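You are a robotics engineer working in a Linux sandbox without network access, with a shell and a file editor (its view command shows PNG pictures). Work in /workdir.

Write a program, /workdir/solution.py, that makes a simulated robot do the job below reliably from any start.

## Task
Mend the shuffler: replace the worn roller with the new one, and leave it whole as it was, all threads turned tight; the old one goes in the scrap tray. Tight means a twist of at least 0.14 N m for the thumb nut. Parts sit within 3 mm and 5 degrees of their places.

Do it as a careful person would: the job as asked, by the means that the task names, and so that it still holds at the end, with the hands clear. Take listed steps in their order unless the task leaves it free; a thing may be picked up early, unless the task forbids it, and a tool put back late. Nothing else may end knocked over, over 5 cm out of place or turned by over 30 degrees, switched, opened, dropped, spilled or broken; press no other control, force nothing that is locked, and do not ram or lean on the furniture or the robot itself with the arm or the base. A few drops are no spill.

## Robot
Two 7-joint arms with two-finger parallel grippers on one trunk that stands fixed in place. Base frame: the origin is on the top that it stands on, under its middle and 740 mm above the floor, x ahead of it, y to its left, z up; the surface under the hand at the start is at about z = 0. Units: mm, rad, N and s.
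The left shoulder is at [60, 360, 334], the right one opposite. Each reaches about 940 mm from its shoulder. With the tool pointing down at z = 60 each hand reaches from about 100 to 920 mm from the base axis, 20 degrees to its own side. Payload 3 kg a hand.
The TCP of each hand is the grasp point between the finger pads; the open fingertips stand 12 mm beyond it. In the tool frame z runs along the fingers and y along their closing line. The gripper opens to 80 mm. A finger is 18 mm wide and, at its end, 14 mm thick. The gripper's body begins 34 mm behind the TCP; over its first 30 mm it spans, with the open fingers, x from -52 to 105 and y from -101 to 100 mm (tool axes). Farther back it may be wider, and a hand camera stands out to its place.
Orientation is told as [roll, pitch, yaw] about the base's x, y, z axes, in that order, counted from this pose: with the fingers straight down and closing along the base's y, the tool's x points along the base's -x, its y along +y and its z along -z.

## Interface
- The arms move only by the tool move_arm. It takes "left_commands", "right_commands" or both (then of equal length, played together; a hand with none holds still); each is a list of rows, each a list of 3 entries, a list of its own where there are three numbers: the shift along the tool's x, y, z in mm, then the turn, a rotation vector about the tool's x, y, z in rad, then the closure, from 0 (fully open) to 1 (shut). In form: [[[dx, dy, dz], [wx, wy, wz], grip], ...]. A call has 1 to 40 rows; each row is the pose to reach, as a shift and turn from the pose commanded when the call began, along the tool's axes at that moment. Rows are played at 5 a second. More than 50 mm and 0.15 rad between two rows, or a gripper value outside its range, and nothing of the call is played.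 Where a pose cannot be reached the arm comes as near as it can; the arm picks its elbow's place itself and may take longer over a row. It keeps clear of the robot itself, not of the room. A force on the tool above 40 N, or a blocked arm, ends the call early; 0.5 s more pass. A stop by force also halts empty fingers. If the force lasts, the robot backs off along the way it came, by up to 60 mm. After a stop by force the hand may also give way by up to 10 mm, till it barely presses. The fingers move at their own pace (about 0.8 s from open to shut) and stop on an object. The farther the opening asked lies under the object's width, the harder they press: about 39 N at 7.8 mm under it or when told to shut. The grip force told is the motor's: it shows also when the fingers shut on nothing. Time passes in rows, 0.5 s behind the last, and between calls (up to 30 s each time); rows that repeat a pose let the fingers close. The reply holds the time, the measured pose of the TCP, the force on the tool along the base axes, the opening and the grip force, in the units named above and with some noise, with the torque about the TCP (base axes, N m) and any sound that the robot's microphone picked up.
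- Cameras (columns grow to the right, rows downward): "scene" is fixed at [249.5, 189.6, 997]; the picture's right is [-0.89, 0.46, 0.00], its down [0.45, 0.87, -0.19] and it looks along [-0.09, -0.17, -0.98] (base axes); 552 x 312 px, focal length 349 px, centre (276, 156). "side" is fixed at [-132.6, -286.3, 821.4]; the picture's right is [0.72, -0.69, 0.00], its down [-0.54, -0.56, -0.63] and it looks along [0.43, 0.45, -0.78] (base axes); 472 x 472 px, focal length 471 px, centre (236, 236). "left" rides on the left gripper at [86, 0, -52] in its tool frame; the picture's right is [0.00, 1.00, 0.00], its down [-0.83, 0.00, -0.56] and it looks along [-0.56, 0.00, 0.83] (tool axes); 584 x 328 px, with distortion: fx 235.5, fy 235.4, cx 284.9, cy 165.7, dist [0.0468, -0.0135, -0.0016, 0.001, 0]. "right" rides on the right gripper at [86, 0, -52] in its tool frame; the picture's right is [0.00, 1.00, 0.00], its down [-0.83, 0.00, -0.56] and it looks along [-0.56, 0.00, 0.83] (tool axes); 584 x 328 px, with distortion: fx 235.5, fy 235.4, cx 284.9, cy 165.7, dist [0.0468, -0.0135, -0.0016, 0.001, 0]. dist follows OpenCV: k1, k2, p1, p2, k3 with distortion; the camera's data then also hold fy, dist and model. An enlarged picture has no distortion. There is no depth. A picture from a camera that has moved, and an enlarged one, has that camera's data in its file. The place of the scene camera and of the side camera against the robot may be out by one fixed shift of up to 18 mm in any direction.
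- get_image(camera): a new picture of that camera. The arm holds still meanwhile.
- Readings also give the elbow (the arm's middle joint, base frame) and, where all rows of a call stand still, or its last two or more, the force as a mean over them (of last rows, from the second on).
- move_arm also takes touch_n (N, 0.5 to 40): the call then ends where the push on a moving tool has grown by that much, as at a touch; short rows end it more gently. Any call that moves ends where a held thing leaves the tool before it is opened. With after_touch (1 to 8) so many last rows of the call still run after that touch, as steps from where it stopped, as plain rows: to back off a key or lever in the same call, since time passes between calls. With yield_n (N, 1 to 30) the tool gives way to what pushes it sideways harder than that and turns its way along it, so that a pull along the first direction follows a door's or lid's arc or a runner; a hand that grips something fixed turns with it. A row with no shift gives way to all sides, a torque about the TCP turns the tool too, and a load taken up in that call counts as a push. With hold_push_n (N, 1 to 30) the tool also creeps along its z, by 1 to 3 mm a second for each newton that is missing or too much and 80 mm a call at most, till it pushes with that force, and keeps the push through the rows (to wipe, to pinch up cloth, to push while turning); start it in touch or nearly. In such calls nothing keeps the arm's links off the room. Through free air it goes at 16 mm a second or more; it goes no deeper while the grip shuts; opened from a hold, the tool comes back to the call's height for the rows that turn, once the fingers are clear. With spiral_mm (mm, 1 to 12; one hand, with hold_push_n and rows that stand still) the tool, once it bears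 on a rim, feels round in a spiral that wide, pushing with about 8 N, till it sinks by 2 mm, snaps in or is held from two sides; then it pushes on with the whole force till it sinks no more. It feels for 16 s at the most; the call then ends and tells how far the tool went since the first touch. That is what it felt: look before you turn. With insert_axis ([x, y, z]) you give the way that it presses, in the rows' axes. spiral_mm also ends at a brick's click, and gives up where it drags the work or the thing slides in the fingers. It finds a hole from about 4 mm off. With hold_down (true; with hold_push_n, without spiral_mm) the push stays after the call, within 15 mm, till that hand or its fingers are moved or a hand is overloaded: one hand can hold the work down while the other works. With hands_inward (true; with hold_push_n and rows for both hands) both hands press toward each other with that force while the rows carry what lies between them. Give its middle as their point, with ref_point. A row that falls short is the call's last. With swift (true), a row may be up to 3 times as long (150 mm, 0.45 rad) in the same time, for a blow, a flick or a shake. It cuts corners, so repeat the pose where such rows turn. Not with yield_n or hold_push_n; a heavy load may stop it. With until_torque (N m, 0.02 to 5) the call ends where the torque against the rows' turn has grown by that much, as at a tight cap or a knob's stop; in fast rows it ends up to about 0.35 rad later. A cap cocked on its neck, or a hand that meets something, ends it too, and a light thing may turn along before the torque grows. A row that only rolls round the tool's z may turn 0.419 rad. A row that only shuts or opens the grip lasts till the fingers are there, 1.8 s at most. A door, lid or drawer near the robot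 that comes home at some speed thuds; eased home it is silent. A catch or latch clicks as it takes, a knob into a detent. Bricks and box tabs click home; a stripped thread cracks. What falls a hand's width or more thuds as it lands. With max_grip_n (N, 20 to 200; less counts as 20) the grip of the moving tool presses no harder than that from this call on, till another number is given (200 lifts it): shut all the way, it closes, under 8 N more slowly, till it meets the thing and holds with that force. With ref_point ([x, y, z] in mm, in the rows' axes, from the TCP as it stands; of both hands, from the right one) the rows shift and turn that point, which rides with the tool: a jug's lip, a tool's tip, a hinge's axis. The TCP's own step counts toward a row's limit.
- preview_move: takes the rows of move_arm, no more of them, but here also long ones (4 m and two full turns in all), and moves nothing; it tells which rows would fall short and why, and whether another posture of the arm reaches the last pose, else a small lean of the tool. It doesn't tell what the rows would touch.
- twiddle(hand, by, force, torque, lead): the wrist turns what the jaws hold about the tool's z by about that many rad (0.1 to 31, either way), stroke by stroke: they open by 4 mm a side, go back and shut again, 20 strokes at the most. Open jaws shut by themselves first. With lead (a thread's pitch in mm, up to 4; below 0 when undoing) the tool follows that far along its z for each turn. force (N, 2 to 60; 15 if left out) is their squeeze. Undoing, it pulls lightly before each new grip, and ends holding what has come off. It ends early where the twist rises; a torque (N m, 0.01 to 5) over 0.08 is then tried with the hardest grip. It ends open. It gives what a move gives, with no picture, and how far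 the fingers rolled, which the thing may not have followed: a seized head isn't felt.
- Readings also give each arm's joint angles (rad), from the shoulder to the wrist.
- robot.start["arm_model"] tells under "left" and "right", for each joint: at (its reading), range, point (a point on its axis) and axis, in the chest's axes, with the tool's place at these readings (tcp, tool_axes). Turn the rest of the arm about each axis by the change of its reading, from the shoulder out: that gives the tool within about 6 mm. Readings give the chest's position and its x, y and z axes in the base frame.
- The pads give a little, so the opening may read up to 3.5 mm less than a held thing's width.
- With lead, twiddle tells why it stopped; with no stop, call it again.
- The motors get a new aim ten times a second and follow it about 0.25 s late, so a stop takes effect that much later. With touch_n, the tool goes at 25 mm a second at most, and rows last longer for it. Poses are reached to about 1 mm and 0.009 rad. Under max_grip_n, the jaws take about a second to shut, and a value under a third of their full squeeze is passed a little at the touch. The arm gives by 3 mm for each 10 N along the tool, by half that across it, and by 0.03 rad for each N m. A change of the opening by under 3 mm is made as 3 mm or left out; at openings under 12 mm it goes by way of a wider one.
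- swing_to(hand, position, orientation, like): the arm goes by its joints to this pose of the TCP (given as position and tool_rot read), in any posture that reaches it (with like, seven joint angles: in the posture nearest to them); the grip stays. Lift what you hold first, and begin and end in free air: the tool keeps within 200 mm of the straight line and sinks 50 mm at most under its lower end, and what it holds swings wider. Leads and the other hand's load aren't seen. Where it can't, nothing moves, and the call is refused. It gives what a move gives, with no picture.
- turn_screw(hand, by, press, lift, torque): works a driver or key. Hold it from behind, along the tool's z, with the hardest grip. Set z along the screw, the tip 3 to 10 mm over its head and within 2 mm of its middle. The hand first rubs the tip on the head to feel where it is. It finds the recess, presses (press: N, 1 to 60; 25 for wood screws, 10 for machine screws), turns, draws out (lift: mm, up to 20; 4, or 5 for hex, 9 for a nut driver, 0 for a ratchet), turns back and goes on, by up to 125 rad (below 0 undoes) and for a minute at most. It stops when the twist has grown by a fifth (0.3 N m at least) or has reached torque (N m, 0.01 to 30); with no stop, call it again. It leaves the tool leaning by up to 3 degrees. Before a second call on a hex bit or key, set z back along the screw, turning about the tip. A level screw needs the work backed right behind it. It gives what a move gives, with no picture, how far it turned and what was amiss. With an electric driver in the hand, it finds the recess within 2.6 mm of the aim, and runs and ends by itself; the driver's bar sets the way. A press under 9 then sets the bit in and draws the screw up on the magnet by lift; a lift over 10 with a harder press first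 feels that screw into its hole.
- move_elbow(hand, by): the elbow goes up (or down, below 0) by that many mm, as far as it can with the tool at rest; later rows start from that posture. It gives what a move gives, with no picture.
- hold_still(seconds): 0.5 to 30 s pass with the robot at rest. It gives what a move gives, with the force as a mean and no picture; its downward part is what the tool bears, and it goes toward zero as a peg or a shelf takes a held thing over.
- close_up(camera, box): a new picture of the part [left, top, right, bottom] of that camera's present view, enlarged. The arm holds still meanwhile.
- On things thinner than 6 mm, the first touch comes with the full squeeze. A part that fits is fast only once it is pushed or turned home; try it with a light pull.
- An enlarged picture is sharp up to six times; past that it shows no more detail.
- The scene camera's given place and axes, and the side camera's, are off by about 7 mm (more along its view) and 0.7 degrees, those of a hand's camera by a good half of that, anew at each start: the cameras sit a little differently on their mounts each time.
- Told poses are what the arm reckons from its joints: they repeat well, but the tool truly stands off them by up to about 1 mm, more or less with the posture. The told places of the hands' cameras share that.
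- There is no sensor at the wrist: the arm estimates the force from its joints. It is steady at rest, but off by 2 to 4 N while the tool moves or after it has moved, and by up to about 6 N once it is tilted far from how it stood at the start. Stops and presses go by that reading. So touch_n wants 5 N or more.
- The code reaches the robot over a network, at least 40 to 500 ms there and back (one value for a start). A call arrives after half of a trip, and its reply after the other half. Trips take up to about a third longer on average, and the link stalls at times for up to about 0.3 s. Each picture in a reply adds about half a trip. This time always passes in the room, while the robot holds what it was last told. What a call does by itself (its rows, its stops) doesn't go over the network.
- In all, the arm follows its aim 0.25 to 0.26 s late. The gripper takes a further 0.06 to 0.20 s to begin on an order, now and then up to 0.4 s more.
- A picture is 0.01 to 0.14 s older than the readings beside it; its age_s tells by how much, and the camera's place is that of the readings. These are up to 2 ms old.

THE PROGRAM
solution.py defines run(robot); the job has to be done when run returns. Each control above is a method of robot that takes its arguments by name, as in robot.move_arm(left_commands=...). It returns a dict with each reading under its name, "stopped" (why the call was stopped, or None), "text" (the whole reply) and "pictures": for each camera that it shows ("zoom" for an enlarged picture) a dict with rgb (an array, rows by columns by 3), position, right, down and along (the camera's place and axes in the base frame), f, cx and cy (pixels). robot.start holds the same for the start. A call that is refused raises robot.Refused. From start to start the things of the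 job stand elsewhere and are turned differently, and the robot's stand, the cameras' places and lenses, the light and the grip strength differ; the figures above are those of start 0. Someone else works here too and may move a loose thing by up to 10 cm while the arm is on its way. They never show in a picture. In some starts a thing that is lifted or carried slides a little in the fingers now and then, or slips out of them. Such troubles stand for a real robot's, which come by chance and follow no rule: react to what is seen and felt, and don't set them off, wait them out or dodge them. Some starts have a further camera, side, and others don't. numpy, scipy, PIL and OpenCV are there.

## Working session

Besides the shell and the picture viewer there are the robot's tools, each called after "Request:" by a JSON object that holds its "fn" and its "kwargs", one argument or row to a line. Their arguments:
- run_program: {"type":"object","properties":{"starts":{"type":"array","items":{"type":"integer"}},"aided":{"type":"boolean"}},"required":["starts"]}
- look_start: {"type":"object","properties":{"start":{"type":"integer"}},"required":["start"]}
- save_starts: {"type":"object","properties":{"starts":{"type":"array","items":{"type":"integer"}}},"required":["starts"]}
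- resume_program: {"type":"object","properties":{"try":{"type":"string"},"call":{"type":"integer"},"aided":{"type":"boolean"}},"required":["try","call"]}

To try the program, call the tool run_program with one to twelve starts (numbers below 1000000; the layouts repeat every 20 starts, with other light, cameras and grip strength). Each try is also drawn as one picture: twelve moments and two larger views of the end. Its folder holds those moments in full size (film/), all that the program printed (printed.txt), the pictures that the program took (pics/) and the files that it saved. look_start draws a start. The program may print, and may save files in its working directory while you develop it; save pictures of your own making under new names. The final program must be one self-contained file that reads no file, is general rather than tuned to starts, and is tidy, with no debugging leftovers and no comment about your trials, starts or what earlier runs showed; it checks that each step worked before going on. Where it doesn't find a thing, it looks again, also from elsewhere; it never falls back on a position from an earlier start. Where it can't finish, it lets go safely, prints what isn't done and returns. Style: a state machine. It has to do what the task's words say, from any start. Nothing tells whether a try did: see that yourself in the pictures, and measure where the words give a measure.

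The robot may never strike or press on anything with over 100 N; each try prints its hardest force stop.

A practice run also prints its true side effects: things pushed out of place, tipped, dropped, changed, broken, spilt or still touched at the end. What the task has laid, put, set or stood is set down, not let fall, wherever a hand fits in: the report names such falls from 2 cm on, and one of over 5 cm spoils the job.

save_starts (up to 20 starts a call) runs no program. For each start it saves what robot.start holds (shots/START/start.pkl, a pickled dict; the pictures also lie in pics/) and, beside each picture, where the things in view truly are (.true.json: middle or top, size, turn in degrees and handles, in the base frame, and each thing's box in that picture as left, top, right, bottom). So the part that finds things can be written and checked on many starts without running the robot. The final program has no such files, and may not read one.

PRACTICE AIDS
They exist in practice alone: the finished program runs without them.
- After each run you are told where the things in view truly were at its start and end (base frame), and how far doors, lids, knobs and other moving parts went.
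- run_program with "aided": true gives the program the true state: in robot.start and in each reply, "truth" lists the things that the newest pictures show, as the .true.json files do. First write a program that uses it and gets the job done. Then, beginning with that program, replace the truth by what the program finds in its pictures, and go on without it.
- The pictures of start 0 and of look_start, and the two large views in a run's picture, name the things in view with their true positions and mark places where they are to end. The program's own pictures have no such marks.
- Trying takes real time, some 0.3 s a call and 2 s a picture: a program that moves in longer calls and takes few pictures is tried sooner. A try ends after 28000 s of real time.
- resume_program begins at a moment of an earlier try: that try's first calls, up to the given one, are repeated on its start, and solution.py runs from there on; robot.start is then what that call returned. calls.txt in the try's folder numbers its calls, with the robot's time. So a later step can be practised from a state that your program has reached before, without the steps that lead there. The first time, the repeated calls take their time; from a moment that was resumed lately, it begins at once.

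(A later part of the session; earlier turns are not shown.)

```bash
cd /workdir && cat mk.sh && wc -l src/*.py && cat src/a_model.py src/b_vision.py
```

```text
#!/bin/bash
cd /workdir; cat src/*.py > final.py; python3 -m pyflakes final.py 2>/dev/null
if [ "$1" = final ]; then cp final.py solution.py; else cat final.py dev.py $1 > solution.py; fi
python3 -c "import ast;ast.parse(open('solution.py').read())"; wc -l final.py
  282 src/a_model.py
  289 src/b_vision.py
  145 src/c_arm.py
  444 src/d_world.py
  216 src/e_hands.py
  429 src/f_job.py
 1805 total
"""Mend the card shuffler: swap its worn roller for the new one.

The right arm does the work. Every part is found by colour and then measured by fitting the
edges of a simple solid model to pictures of the hand camera. Units: mm, rad, N.
"""
import collections
import contextlib
import copy
import enum
import functools
import itertools

import cv2
import numpy as np
from scipy.ndimage import maximum_filter1d
from scipy.spatial import KDTree
from scipy.spatial.transform import Rotation

X, Y, Z = np.eye(3)
SIDES = (-1, 1)
TWELFTHS = np.arange(12) * np.pi / 6


# ---------------------------------------------------------------- poses (4 x 4 matrices)

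def pose(place=(0, 0, 0), turn=(0, 0, 0)):
    T = np.eye(4)
    T[:3, :3] = Rotation.from_rotvec(np.array(turn, float)).as_matrix()
    T[:3, 3] = place
    return T


def upright(x, y, z=0.0, yaw=0.0):
    return pose((x, y, z), yaw * Z)


def inverse(T):
    inv = np.eye(4)
    inv[:3, :3] = T[:3, :3].T
    inv[:3, 3] = -T[:3, :3].T @ T[:3, 3]
    return inv


def apply(T, points):
    return np.asarray(points, float) @ T[:3, :3].T + T[:3, 3]


def shifted(T, by):
    return pose(by) @ T


def twist_of(T):
    return np.r_[T[:3, 3], Rotation.from_matrix(T[:3, :3]).as_rotvec()]


def yaw_of(T):
    return np.arctan2(T[1, 0], T[0, 0])


def levelled(T, axis):
    """The pose turned round this axis of its own until its x is level."""
    return T @ pose(turn=-np.arctan(T[2, 0] / (T[2, :3] @ np.cross(axis, X) + 1e-9)) * axis)


def wrap(angle):
    return (angle + np.pi) % (2 * np.pi) - np.pi


def length(v):
    return np.linalg.norm(v, axis=-1)


def unit(v):
    return v / np.maximum(length(v), 1e-9)[..., None]


# ---------------------------------------------------------------- solids

class Box:
    """A box along its part's axes, or along those of a frame within the part."""

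    def __init__(self, colour, x, y, z, frame=np.eye(4), fillet=0.0):
        span = np.sort(np.array([x, y, z], float))
        self.colour, self.fillet = colour, fillet
        self.half = (span[:, 1] - span[:, 0]) / 2
        self.frame = frame @ pose(span.mean(axis=1))

    def slab(self, eye, rays, axis):
        along = np.where(np.abs(rays[:, axis]) < 1e-9, 1e-9, rays[:, axis])
        middle, half = -eye[axis] / along, self.half[axis] / np.abs(along)
        return middle - half, middle + half

    def hit(self, eye, rays):
        near, far = zip(*(self.slab(eye, rays, axis) for axis in range(3)))
        near, far = np.max(near, axis=0), np.min(far, axis=0)
        return np.where((near <= far) & (near > 0), near, np.inf)

    def distance(self, points):
        out = np.abs(points) - self.half
        return length(np.maximum(out, 0)) + np.minimum(out.max(axis=-1), 0)

    def inset(self, normals):
        """How far the rounded edges fall short of sharp ones in these directions."""
        return self.fillet * (np.abs(normals).sum(axis=1) - 1)

    def lines(self, eye):
        for axis, sign in itertools.product(range(3), itertools.product((-1, 1), repeat=2)):
            corner = self.half * np.insert(sign, axis, 0)
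            yield corner, np.eye(3)[axis], self.half[axis]

    def outline(self, eye, step):
        """Points on the edges, and the edges' directions there."""
        points, tangents = [], []
        for middle, along, half in self.lines(eye):
            count = int(2 * half / step) + 1
            points.append(middle + np.outer((np.arange(count) + 0.5) / count * 2 - 1, along * half))
            tangents.append(np.tile(along, (count, 1)))
        return np.vstack(points), np.vstack(tangents)


class Cylinder(Box):
    """A cylinder along z, or along the z of a frame within the part."""

    def __init__(self, colour, radius, z, frame=np.eye(4), fillet=0.0):
        super().__init__(colour, (-radius, radius), (-radius, radius), z, frame, fillet)
        self.radius = radius

    def hit(self, eye, rays):
        square = np.maximum((rays[:, :2] ** 2).sum(axis=1), 1e-12)
        middle = -(rays[:, :2] @ eye[:2]) / square
        inside = middle ** 2 - (eye[:2] @ eye[:2] - self.radius ** 2) / square
        half = np.sqrt(np.maximum(inside, 0))
        near, far = self.slab(eye, rays, 2)
        near, far = np.maximum(near, middle - half), np.minimum(far, middle + half)
        return np.where((inside > 0) & (near <= far) & (near > 0), near, np.inf)

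    def distance(self, points):
        out = np.stack([length(points[..., :2]) - self.radius, np.abs(points[..., 2]) - self.half[2]], -1)
        return length(np.maximum(out, 0)) + np.minimum(out.max(axis=-1), 0)

    def inset(self, normals):
        return self.fillet * (length(normals[:, :2]) + np.abs(normals[:, 2]) - 1)

    def lines(self, eye):
        spread = np.arccos(self.radius / max(length(eye[:2]), self.radius))
        for angle in np.arctan2(eye[1], eye[0]) + np.array([-spread, spread]):
            yield self.radius * np.array([np.cos(angle), np.sin(angle), 0]), Z, self.half[2]

    def outline(self, eye, step):
        points, tangents = super().outline(eye, step)
        angles = np.linspace(0, 2 * np.pi, max(8, int(2 * np.pi * self.radius / step)), endpoint=False)
        ring = np.c_[np.cos(angles), np.sin(angles), 0 * angles]
        rims = [self.radius * ring + end * self.half[2] * Z for end in (-1, 1)]
        return np.vstack([points] + rims), np.vstack([tangents] + 2 * [np.cross(Z, ring)])


def cast(parts, eye, rays):
    """For rays from the eye: the depth of the first hit among (solids, pose) parts, and the solid hit."""
    depth, hits = np.full(len(rays), np.inf), np.full(len(rays), None)
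    for solids, T in parts:
        for solid in solids:
            inv = inverse(T @ solid.frame)
            reach = solid.hit(apply(inv, eye), rays @ inv[:3, :3].T)
            hits[reach < depth] = solid
            depth = np.minimum(depth, reach)
    return depth, hits


def heights(parts, points):
    """How high the parts, or else the table, reach at these points."""
    eye = 1e6 * Z
    return eye[2] * (1 - np.minimum(cast(parts, eye, points * (1, 1, 0) - eye)[0], 1))


def colours_of(hits):
    return np.array([solid.colour if solid else "table" for solid in hits])


def placed(solids, T, colour=None):
    """Copies of the solids at this pose, in another colour if one is given."""
    copies = [copy.copy(solid) for solid in solids]
    for solid in copies:
        solid.frame, solid.colour = T @ solid.frame, colour or solid.colour
    return copies


def grown(solids, by):
    """Boxes round the solids, larger by this much on every side."""
    return [Box("plain", *np.outer(solid.half + by, SIDES), solid.frame) for solid in solids]


def edge_points(solids, step):
    return np.vstack([apply(solid.frame, solid.outline(1e3 * X, step)[0]) for solid in solids])


def top_view(solids, step, border=0.0):
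    """A grid of the points that show from above, with their colours."""
    corners = edge_points(solids, 10)
    low, high = corners.min(axis=0) - border, corners.max(axis=0) + border
    axes = [(low[k] + high[k]) / 2 + step * np.arange(-n, n + 1)
            for k, n in enumerate(((high - low)[:2] / step / 2).astype(int))]
    grid = np.array([(x, y, 0.0) for x in axes[0] for y in axes[1]])
    eye = (low + high) / 2 + 1e5 * Z
    depth, hits = cast([(solids, np.eye(4))], eye, grid - eye)
    return eye + (grid - eye) * np.minimum(depth, 1)[:, None], colours_of(hits)


def gap(solids, points):
    """The least distance of the points from the solids."""
    return min(solid.distance(apply(inverse(solid.frame), points)).min(initial=1e3) for solid in solids)


# ---------------------------------------------------------------- the parts

STUD_Y, STUD_TOP, SEAT_Z, PLATE = 58.0, 90.5, 75.0, 4.0
SLOT_X, SLOT_Z, REST_Z = 24.5, 68.6, 19.0
ROLLER_RADIUS, AXLE_HALF = 11.0, 34.0
NUT_HEAD, NUT_HEIGHT = 18.1, 23.8
WALL_X, WALL_TOP = -53.1, 29.4
TRAY_FLOOR = 4.0
ALONG_Y = pose(turn=np.pi / 2 * X)

# The shuffler's origin is on the table, midway between the studs; its x points to the card bin.
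# Solids of the colour "plain" hide what is behind them and are kept clear of, but are not measured.
SHUFFLER = [
    Box("black", (-62.7, 66.7), (-67.6, 67.6), (0, 55), fillet=4.3),
    Box("steel", (-53.1, 54.9), (-22.05, 22.05), (54, 55.1)),
    Box("plain", (66.7, 157), (-68, 68), (0, 15.5)),
    Box("green", (66.7, 148.7), (-59.9, 59.9), (15.5, 16.5)),
    Box("plain", (148.7, 155), (-66, 66), (15, 62)),
    Box("plain", (66.7, 148.7), (59.9, 66), (15, 62)),
] + [Cylinder("black", 7.2, (55, SEAT_Z), pose(side * STUD_Y * Y), 0.7) for side in SIDES] + [
    Box("plain", (slot * SLOT_X - 8, slot * SLOT_X + 8), (side * 24, side * 37), (55, 75))
    for slot in SIDES for side in SIDES]

STUD = [Cylinder("steel", 3.05, (SEAT_Z - STUD_TOP, 0), fillet=1.0)]

FEEDER = [Box("red", x, (-22.7, 22.7), (0, PLATE), fillet=0.4) for x in ((-58.9, -36.3), (-13.5, 13.5), (36.3, 61))] + [
    Box("red", (WALL_X - 5.8, WALL_X + 5.8), (-29.8, 29.8), (2, WALL_TOP), fillet=1.8),
] + [solid for side in SIDES for solid in (
    Box("red", (-58.9, 61), (side * 22.7, side * 41), (0, PLATE), fillet=0.4),
    Box("red", (-11.95, 11.95), (side * 41, side * 67.7), (0, PLATE), fillet=0.4),
    Box("red", (-51, 61), (side * 33, side * 36.9), (2, 11.4), fillet=0.7))]

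NUT = [Cylinder("brass", 11.7, (12.4, NUT_HEIGHT), fillet=0.4), Cylinder("brass", 7.3, (0, 12.4))]
# On the feeder a nut's flanks mirror the red plate, so only its top is measured there.
SEATED_NUT = [Cylinder("brass", 11.55, (NUT_HEIGHT - 0.5, NUT_HEIGHT - 0.3)),
              Cylinder("plain", 11.4, (12.4, NUT_HEIGHT - 0.5)), Cylinder("plain", 7.3, (0, 12.4))]

ROLLER = [Cylinder("orange", ROLLER_RADIUS, (-19.85, 19.85), ALONG_Y, 0.5),
          Cylinder("plain", 7, (-22, 22), ALONG_Y), Cylinder("plain", 3, (-AXLE_HALF, AXLE_HALF), ALONG_Y)]
WORN_ROLLER = placed(ROLLER[:1], np.eye(4), "drab") + placed(ROLLER[1:], np.eye(4), "steel")
ANY_ROLLER = placed(ROLLER, np.eye(4), "plain")

REST = [Box("plain", (-25, 25), (-40, 40), (0, 4))] + [
    Box("plain", (side * 4, side * 11.5), (end * 24.5, end * 32.3), (4, 21)) for side in SIDES for end in SIDES]

TRAY = [Box("blue", (-61, 61), (-46, 46), (0, TRAY_FLOOR))] + [solid for side in SIDES for solid in (
    Box("blue", (-61, 61), (side * 46, side * 48.5), (0, 24.5)),
    Box("blue", (side * 61, side * 63.5), (-46, 46), (0, 24.5)))]

LEAFLET = [Box("cream", (-210, 210), (0, 3), (0, 307), pose(-96 * Y, -0.52 * X)),
           Box("plain", (-205, 205), (-60, 96), (0, 50))]

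# The left arm's base and the foot of the camera mast; the robot itself has the last word on them.
LEFT_BASE = np.array([60.0, 360.0])
STAND = [Cylinder("plain", 79, (0, 400), upright(*LEFT_BASE)), Box("plain", (-60, 62), (-30, 30), (0, 95))]
# The hand keeps short of the wall behind the table, and of the furniture beside it.
FAR_X, RIGHT_Y = 660, -620

HAND = [Box("plain", (-28, 28), (-102, 102), (-100, -34)),
        Box("plain", (-54, 0), (-40, 40), (-100, -42)),
        Box("plain", (28, 108), (-20, 20), (-100, -36)),
        Cylinder("plain", 50, (-170, -100)),
        Cylinder("plain", 70, (-270, -170))]


def fingers(width):
    """The two fingers at this opening, in the tool frame."""
    return [solid for side in SIDES for solid in (
        Box("plain", (-9, 9), (side * width / 2, side * (width / 2 + 14)), (-8, 11.5)),
        Box("plain", (-11, 11), (side * (width / 2 + 4), side * (width / 2 + 26)), (-34, -8)))]


# ---------------------------------------------------------------- pictures

# hue (degrees): middle, full half-width, outer half-width; saturation: none below, full from
TINTS = {"red": (358, 10, 18, 0.22, 0.42), "orange": (27, 7, 12, 0.58, 0.72), "brass": (44, 8, 14, 0.28, 0.45),
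         "blue": (215, 20, 35, 0.25, 0.45), "green": (140, 25, 45, 0.22, 0.42),
         "cream": (45, 20, 35, 0.06, 0.11), "drab": (30, 18, 35, 0.06, 0.11)}
# saturation: full up to, none from
PALE = {"cream": (0.28, 0.36), "drab": (0.34, 0.45)}
VIVID = set(TINTS) - set(PALE)


def ramp(value, low, high):
    return np.clip((value - low) / (high - low), 0, 1)


class Picture:
    """An undistorted picture with its camera. The mount corrects the camera's told pose; the screens are the
    parts that stand before it, as (solids, pose)."""

    def __init__(self, raw, gains, mount=np.eye(4), screens=()):
        self.screens = list(screens)
        self.told = np.eye(4)
        axes = np.array([raw["right"], raw["down"], raw["along"]], float).T
        self.told[:3, :3] = Rotation.from_matrix(axes).as_matrix()
        self.told[:3, 3] = raw["position"]
        self.camera = self.told @ mount
        self.f, self.centre = raw["f"], np.array([raw["cx"], raw["cy"]]) - 0.5
        self.rgb = cv2.GaussianBlur((raw["rgb"] * gains / 255).astype(np.float32), (0, 0), 0.8)
        self.size = np.array(self.rgb.shape[1::-1])
        self.hsv = cv2.cvtColor(self.rgb, cv2.COLOR_RGB2HSV)
        self.tints = {}

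    @property
    def eye(self):
        return self.camera[:3, 3]

    def tint(self, colour):
        """How much each pixel has this colour, from 0 to 1."""
        if colour not in self.tints:
            hue, saturation, value = np.moveaxis(self.hsv, 2, 0)
            middle, full, outer, low, high = TINTS[colour]
            share = ramp(np.abs((hue - middle + 180) % 360 - 180), outer, full) * ramp(saturation, low, high)
            if colour in PALE:
                share *= 1 - ramp(saturation, *PALE[colour])
            self.tints[colour] = (share * ramp(value, 0.04, 0.08)).astype(np.float32)
        return self.tints[colour]

    def patch(self, colour, points, radius):
        """How much of this colour there is on rings of this radius round the points."""
        pixels, depth = self.project(points)
        ring = np.array([(np.cos(angle), np.sin(angle)) for angle in np.arange(8) * np.pi / 4])
        probes = pixels[:, None] + ring * (radius * self.f / depth)[:, None, None]
        columns, rows = np.moveaxis(np.clip(probes.round(), 0, self.size - 1).astype(int), 2, 0)
        return (self.tint(colour)[rows, columns] * self.shows(probes)).mean(axis=1)

    def project(self, points):
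        seen = apply(inverse(self.camera), points)
        depth = np.maximum(seen[..., 2], 1e-3)
        return self.centre + self.f * seen[..., :2] / depth[..., None], depth

    def sights(self, pixels):
        """Rays in the camera's axes, of depth 1."""
        return np.c_[(pixels - self.centre) / self.f, np.ones(len(pixels))]

    def rays(self, pixels):
        return self.sights(pixels) @ self.camera[:3, :3].T

    def planes(self, pixels, normals):
        """Normals (camera axes) of the planes through the camera and edges with these pixel normals."""
        return unit(np.c_[normals, -(self.sights(pixels)[:, :2] * normals).sum(axis=1)])

    def on_level(self, pixels, z):
        rays = self.rays(pixels)
        return self.eye + rays * ((z - self.eye[2]) / np.minimum(rays[:, 2], -1e-3))[:, None]

    def shows(self, pixels, margin=0):
        return np.all((pixels >= margin) & (pixels <= self.size - 1 - margin), axis=-1)


def white_balance(picture):
    """Gains that make the grey table neutral."""
    spots = np.array([(x, y, 0) for x in range(130, 420, 6) for y in range(-300, 400, 6)])
    pixels = picture.project(spots)[0]
    rgb = sample(picture.rgb, pixels[picture.shows(pixels)][None])[0] + 1e-3
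    shares = rgb / rgb.mean(axis=1, keepdims=True)
    grey = np.median(shares, axis=0)
    for band in (0.1, 0.05, 0.03):
        near = np.abs(shares - grey).max(axis=1) < band
        if near.any():
            grey = np.median(shares[near], axis=0)
    return 1 / grey


def sample(image, pixels):
    pixels = pixels.astype(np.float32)
    return cv2.remap(image, pixels[..., 0], pixels[..., 1], cv2.INTER_LINEAR, borderMode=cv2.BORDER_REPLICATE)


# ---------------------------------------------------------------- measuring a part by its edges

SIDE_PX = 3.0
# The backgrounds against which the colours that have no tint stand out.
CONTRASTS = {"black": ("table", "green"), "steel": ("black", "drab", "red", "green", "blue")}


def expected_edges(picture, solids, T, others, step):
    """Where the part should show a change of colour: points, outward normals (pixels) and both colours."""
    points, tangents, owners = [], [], []
    for solid in solids:
        if solid.colour != "plain":
            frame = T @ solid.frame
            on, along = solid.outline(apply(inverse(frame), picture.eye), step)
            points.append(apply(frame, on))
            tangents.append(along @ frame[:3, :3].T)
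            owners += [solid] * len(on)
    points, tangents, owners = np.vstack(points), np.vstack(tangents), np.array(owners)
    pixels, depth = picture.project(points)
    run = picture.project(points + 0.1 * tangents)[0] - pixels
    keep = picture.shows(pixels, 2 * SIDE_PX) & (depth > 20) & (length(run) * depth / picture.f > 0.03)
    points, pixels, depth, owners = points[keep], pixels[keep], depth[keep], owners[keep]
    normals = unit(run[keep] @ np.array([[0, 1], [-1, 0]]))
    offsets = np.array([-1.5 * SIDE_PX, -0.3, 0.3, 1.5 * SIDE_PX])
    rays = picture.rays((pixels + offsets[:, None, None] * normals).reshape(-1, 2))
    reach, hits = cast([(solids, T), *others, *picture.screens], picture.eye, rays)
    reach, colours, hits = reach.reshape(4, -1), colours_of(hits).reshape(4, -1), hits.reshape(4, -1)
    flip = hits[2] == owners
    reach, colours, hits = (np.where(flip, rows[::-1], rows) for rows in (reach, colours, hits))
    normals[flip] *= -1
    keep = ((hits[1] == owners) & (colours[0] == colours[1]) & (colours[2] != colours[1])
            & (colours[3] != colours[1]) & (reach[2] > depth - 1.5))
    keep &= np.array([inner in TINTS or (outer == further and outer in CONTRASTS.get(inner, ()))
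                      for _, inner, outer, further in colours.T], bool)
    points, normals, owners = points[keep], normals[keep], owners[keep]
    outward = picture.planes(pixels[keep], normals) @ picture.camera[:3, :3].T
    for solid in solids:
        own = owners == solid
        points[own] -= outward[own] * solid.inset(outward[own] @ (T @ solid.frame)[:3, :3])[:, None]
    return points, normals, colours[1][keep], colours[2][keep]


def edge_marks(picture, solids, T, others, reach, step):
    """Seek each expected edge within reach (mm). A mark is a point of the part, the normal of the plane
    through the camera and the edge found (camera axes), and a weight that is 0 where none was found."""
    points, normals, inner, outer = expected_edges(picture, solids, T, others, step)
    if not len(points):
        return np.zeros((0, 3)), np.zeros((0, 3)), np.zeros(0)
    pixels, depth = picture.project(points)
    span = np.maximum(reach * picture.f / depth, 2.0)
    side = int(2 * SIDE_PX)
    offsets = np.arange(-int(2 * span.max()) - side, int(2 * span.max()) + side + 1) / 2
    probes = pixels[:, None] + offsets[None, :, None] * normals[:, None]
    rgb = sample(picture.rgb, probes)
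    light = rgb.mean(axis=2) + 0.04
    change = length(np.gradient(rgb, axis=1))
    likeness = np.zeros((len(points), len(offsets) - 2 * side))
    for colour, beyond in set(zip(inner, outer)):
        rows = (inner == colour) & (outer == beyond)
        if (colour, beyond) == ("brass", "green"):  # Brass mirrors the felt, but always with less blue.
            red, green, blue = np.moveaxis(np.log(rgb[rows] + 0.01), 2, 0)
            level = 1.5 * (red - blue)
            change[rows] = np.abs(np.gradient(level, axis=1))
        elif beyond in VIVID and (colour not in TINTS or colour == "drab"):
            level = -sample(picture.tint(beyond), probes[rows])
        elif colour in TINTS:
            level = sample(picture.tint(colour), probes[rows])
        else:
            level = np.log(light[rows]) * (2.5 if colour == "steel" else -2.5)
        likeness[rows] = np.clip(level[:, :-2 * side] - level[:, 2 * side:], 0, 1)
    offsets, change = offsets[side:-side], change[:, side:-side]
    peaks = (change >= np.roll(change, 1, axis=1)) & (change >= np.roll(change, -1, axis=1))
    score = peaks * likeness * np.sqrt(change) * (1 - 0.4 * np.abs(offsets) / span[:, None])
    score[np.abs(offsets) > span[:, None]] = 0
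    best = score[:, 1:-1].argmax(axis=1) + 1
    rows = np.arange(len(best))
    before, at, after = (change[rows, best + k] for k in (-1, 0, 1))
    fine = np.clip(0.25 * (before - after) / np.minimum(before - 2 * at + after, -1e-9), -0.25, 0.25)
    planes = picture.planes(pixels + (offsets[best] + fine)[:, None] * normals, normals)
    weights = (score[rows, best] > 0) * ramp(likeness[rows, best], 0.2, 0.6)
    return apply(inverse(T), points), planes, weights


FLAT = np.array([20, 20, 0.5, 0.002, 0.002, 0.5])
LOOSE = np.array([5, 5, 5, 0.12, 0.12, 0.12])
MOUNT_SPREAD = np.array([3.5, 3.5, 5.5, 0.005, 0.005, 0.005])
# How far edges are sought in the rounds of a fit: first near, then ever farther afield.
WIDENING = ((2, 1, 1), (6, 4, 2, 1, 1), (15, 10, 6, 4, 2, 1, 1))


def fit(pictures, solids, guess, spread, others, reaches, mount=None):
    """Refine a part's pose; spread tells how far it may stray along and about each of its axes.
    With a mount given, the camera's mount is refined too. Gives the pose, the share of the expected
    edges that were found in place, and the mount."""
    T, share = guess, 0.0
    step = np.clip(sum(solid.half.sum() for solid in solids) / 150, 1.0, 2.5)
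    firmness = 1 / np.r_[spread, MOUNT_SPREAD if mount is not None else np.full(6, 1e-6)] ** 2
    for reach in reaches:
        marks = [edge_marks(picture, solids, T, others, reach, step) for picture in pictures]
        weights = np.concatenate([mark[2] for mark in marks])
        if weights.sum() < 10:
            return T, 0.0, mount
        for _ in range(4):
            misses, slopes = [], []
            for picture, (points, planes, _) in zip(pictures, marks):
                view = inverse(picture.camera) @ T
                seen, normals = apply(view, points), planes @ view[:3, :3]
                misses.append((seen * planes).sum(axis=1))
                slopes.append(np.c_[normals, np.cross(points, normals), -planes, -np.cross(seen, planes)])
            misses, slopes = np.concatenate(misses), np.vstack(slopes)
            trust = weights / (1 + (misses / (0.3 * reach)) ** 2) ** 2
            trust *= min(1, 60 * len(pictures) / trust.sum()) / 0.3 ** 2
            strayed = np.r_[twist_of(inverse(guess) @ T), np.zeros(6) if mount is None else twist_of(mount)]
            move = -np.linalg.solve(slopes.T @ (slopes * trust[:, None]) + np.diag(firmness),
                                    slopes.T @ (trust * misses) + firmness * strayed)
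            T = T @ pose(move[:3], move[3:6])
            if mount is not None:
                mount = mount @ pose(move[6:9], move[9:])
                for picture in pictures:
                    picture.camera = picture.told @ mount
        share = np.mean((weights > 0.3) & (np.abs(misses) < 0.7 * reach))
    return T, share, mount


def best(trials, enough=np.inf):
    """The best of some (pose, score) trials, or the first that is good enough. Near ties go to the earlier."""
    winner = (None, -1.0)
    for trial in trials:
        if trial[1] > winner[1] + 0.02:
            winner = trial
        if winner[1] >= enough:
            break
    return winner


# ---------------------------------------------------------------- finding a part by its colours

def on_table(points):
    return (points[:, 0] > 40) & (points[:, 0] < 760) & (np.abs(points[:, 1]) < 580)


def search(pictures, solids, key, others=(), level=0.0, yaws=np.arange(24) * np.pi / 12):
    """The flat pose at which the part's colours best match the pictures, and the match from 0 to 1.
    The key colour tells where to try; pixels that show one of the other parts are passed over."""
    size = np.ptp(edge_points(solids, 10), axis=0)[:2].max()
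    points, colours = top_view(placed(solids, pose(level * Z)), size / 18, 0.15 * size)
    tints = [colour for colour in TINTS if np.sum(colours == colour) >= 4]
    tinted, rim = points[np.isin(colours, tints)], ~np.isin(colours, tints)
    points[rim, 2] = tinted[length(points[rim, None, :2] - tinted[:, :2]).argmin(axis=1), 2]
    anchor = points[colours == key].mean(axis=0)
    cell = 0.15 * np.ptp(points[colours == key], axis=0)[:2].min()

    seeds = []
    for picture in pictures:
        pixels = np.argwhere(picture.tint(key)[::2, ::2] > 0.5)[:, ::-1] * 2.0
        pixels = pixels[::len(pixels) // 5000 + 1]
        pixels = pixels[np.isinf(cast([*others, *picture.screens], picture.eye, picture.rays(pixels))[0])]
        seeds.append(picture.on_level(pixels, anchor[2]))
    seeds = np.vstack(seeds)
    cells = np.unique(np.round(seeds[on_table(seeds), :2] / cell), axis=0) * cell
    if not len(cells):
        return None, 0.0

    def match(trials):
        cos, sin = np.cos(trials[:, 2:]), np.sin(trials[:, 2:])
        dx, dy = (points - anchor)[:, :2].T
        world = np.stack([trials[:, :1] + cos * dx - sin * dy, trials[:, 1:2] + sin * dx + cos * dy,
                          points[:, 2] + 0 * cos], axis=-1)
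        views = [(picture, picture.project(world)[0]) for picture in pictures]
        shown, total = sum(picture.shows(seen) for picture, seen in views), 0
        for colour in tints:
            tint = sum(sample(picture.tint(colour), seen) * picture.shows(seen) for picture, seen in views)
            own = colours == colour
            total += tint[:, own].sum(axis=1) / np.maximum(shown[:, own].sum(axis=1), 0.7 * own.sum())
            total -= tint[:, ~own].sum(axis=1) / np.maximum(shown[:, ~own].sum(axis=1), 1)
        return total / len(tints)

    cells = cells[::len(cells) // 1000 + 1]
    trials = [np.c_[cells, np.full(len(cells), yaw)] for yaw in yaws]
    scores, trials = np.concatenate([match(batch) for batch in trials]), np.vstack(trials)
    moves = np.array(list(itertools.product((0, -1, 1), repeat=3))) * (cell, cell, np.pi / 16)
    peaks = []
    for trial in trials[np.argsort(-scores)[:12]]:
        for scale in (1, 1, 0.5, 0.5, 0.25, 0.25, 0.12, 0.06):
            scores = match(trial + scale * moves)
            trial = trial + scale * moves[scores.argmax()]
        peaks.append((scores.max(), *trial))
    score, x, y, yaw = max(peaks)
    return upright(x, y, level, yaw) @ pose((-anchor[0], -anchor[1], 0)), score
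```

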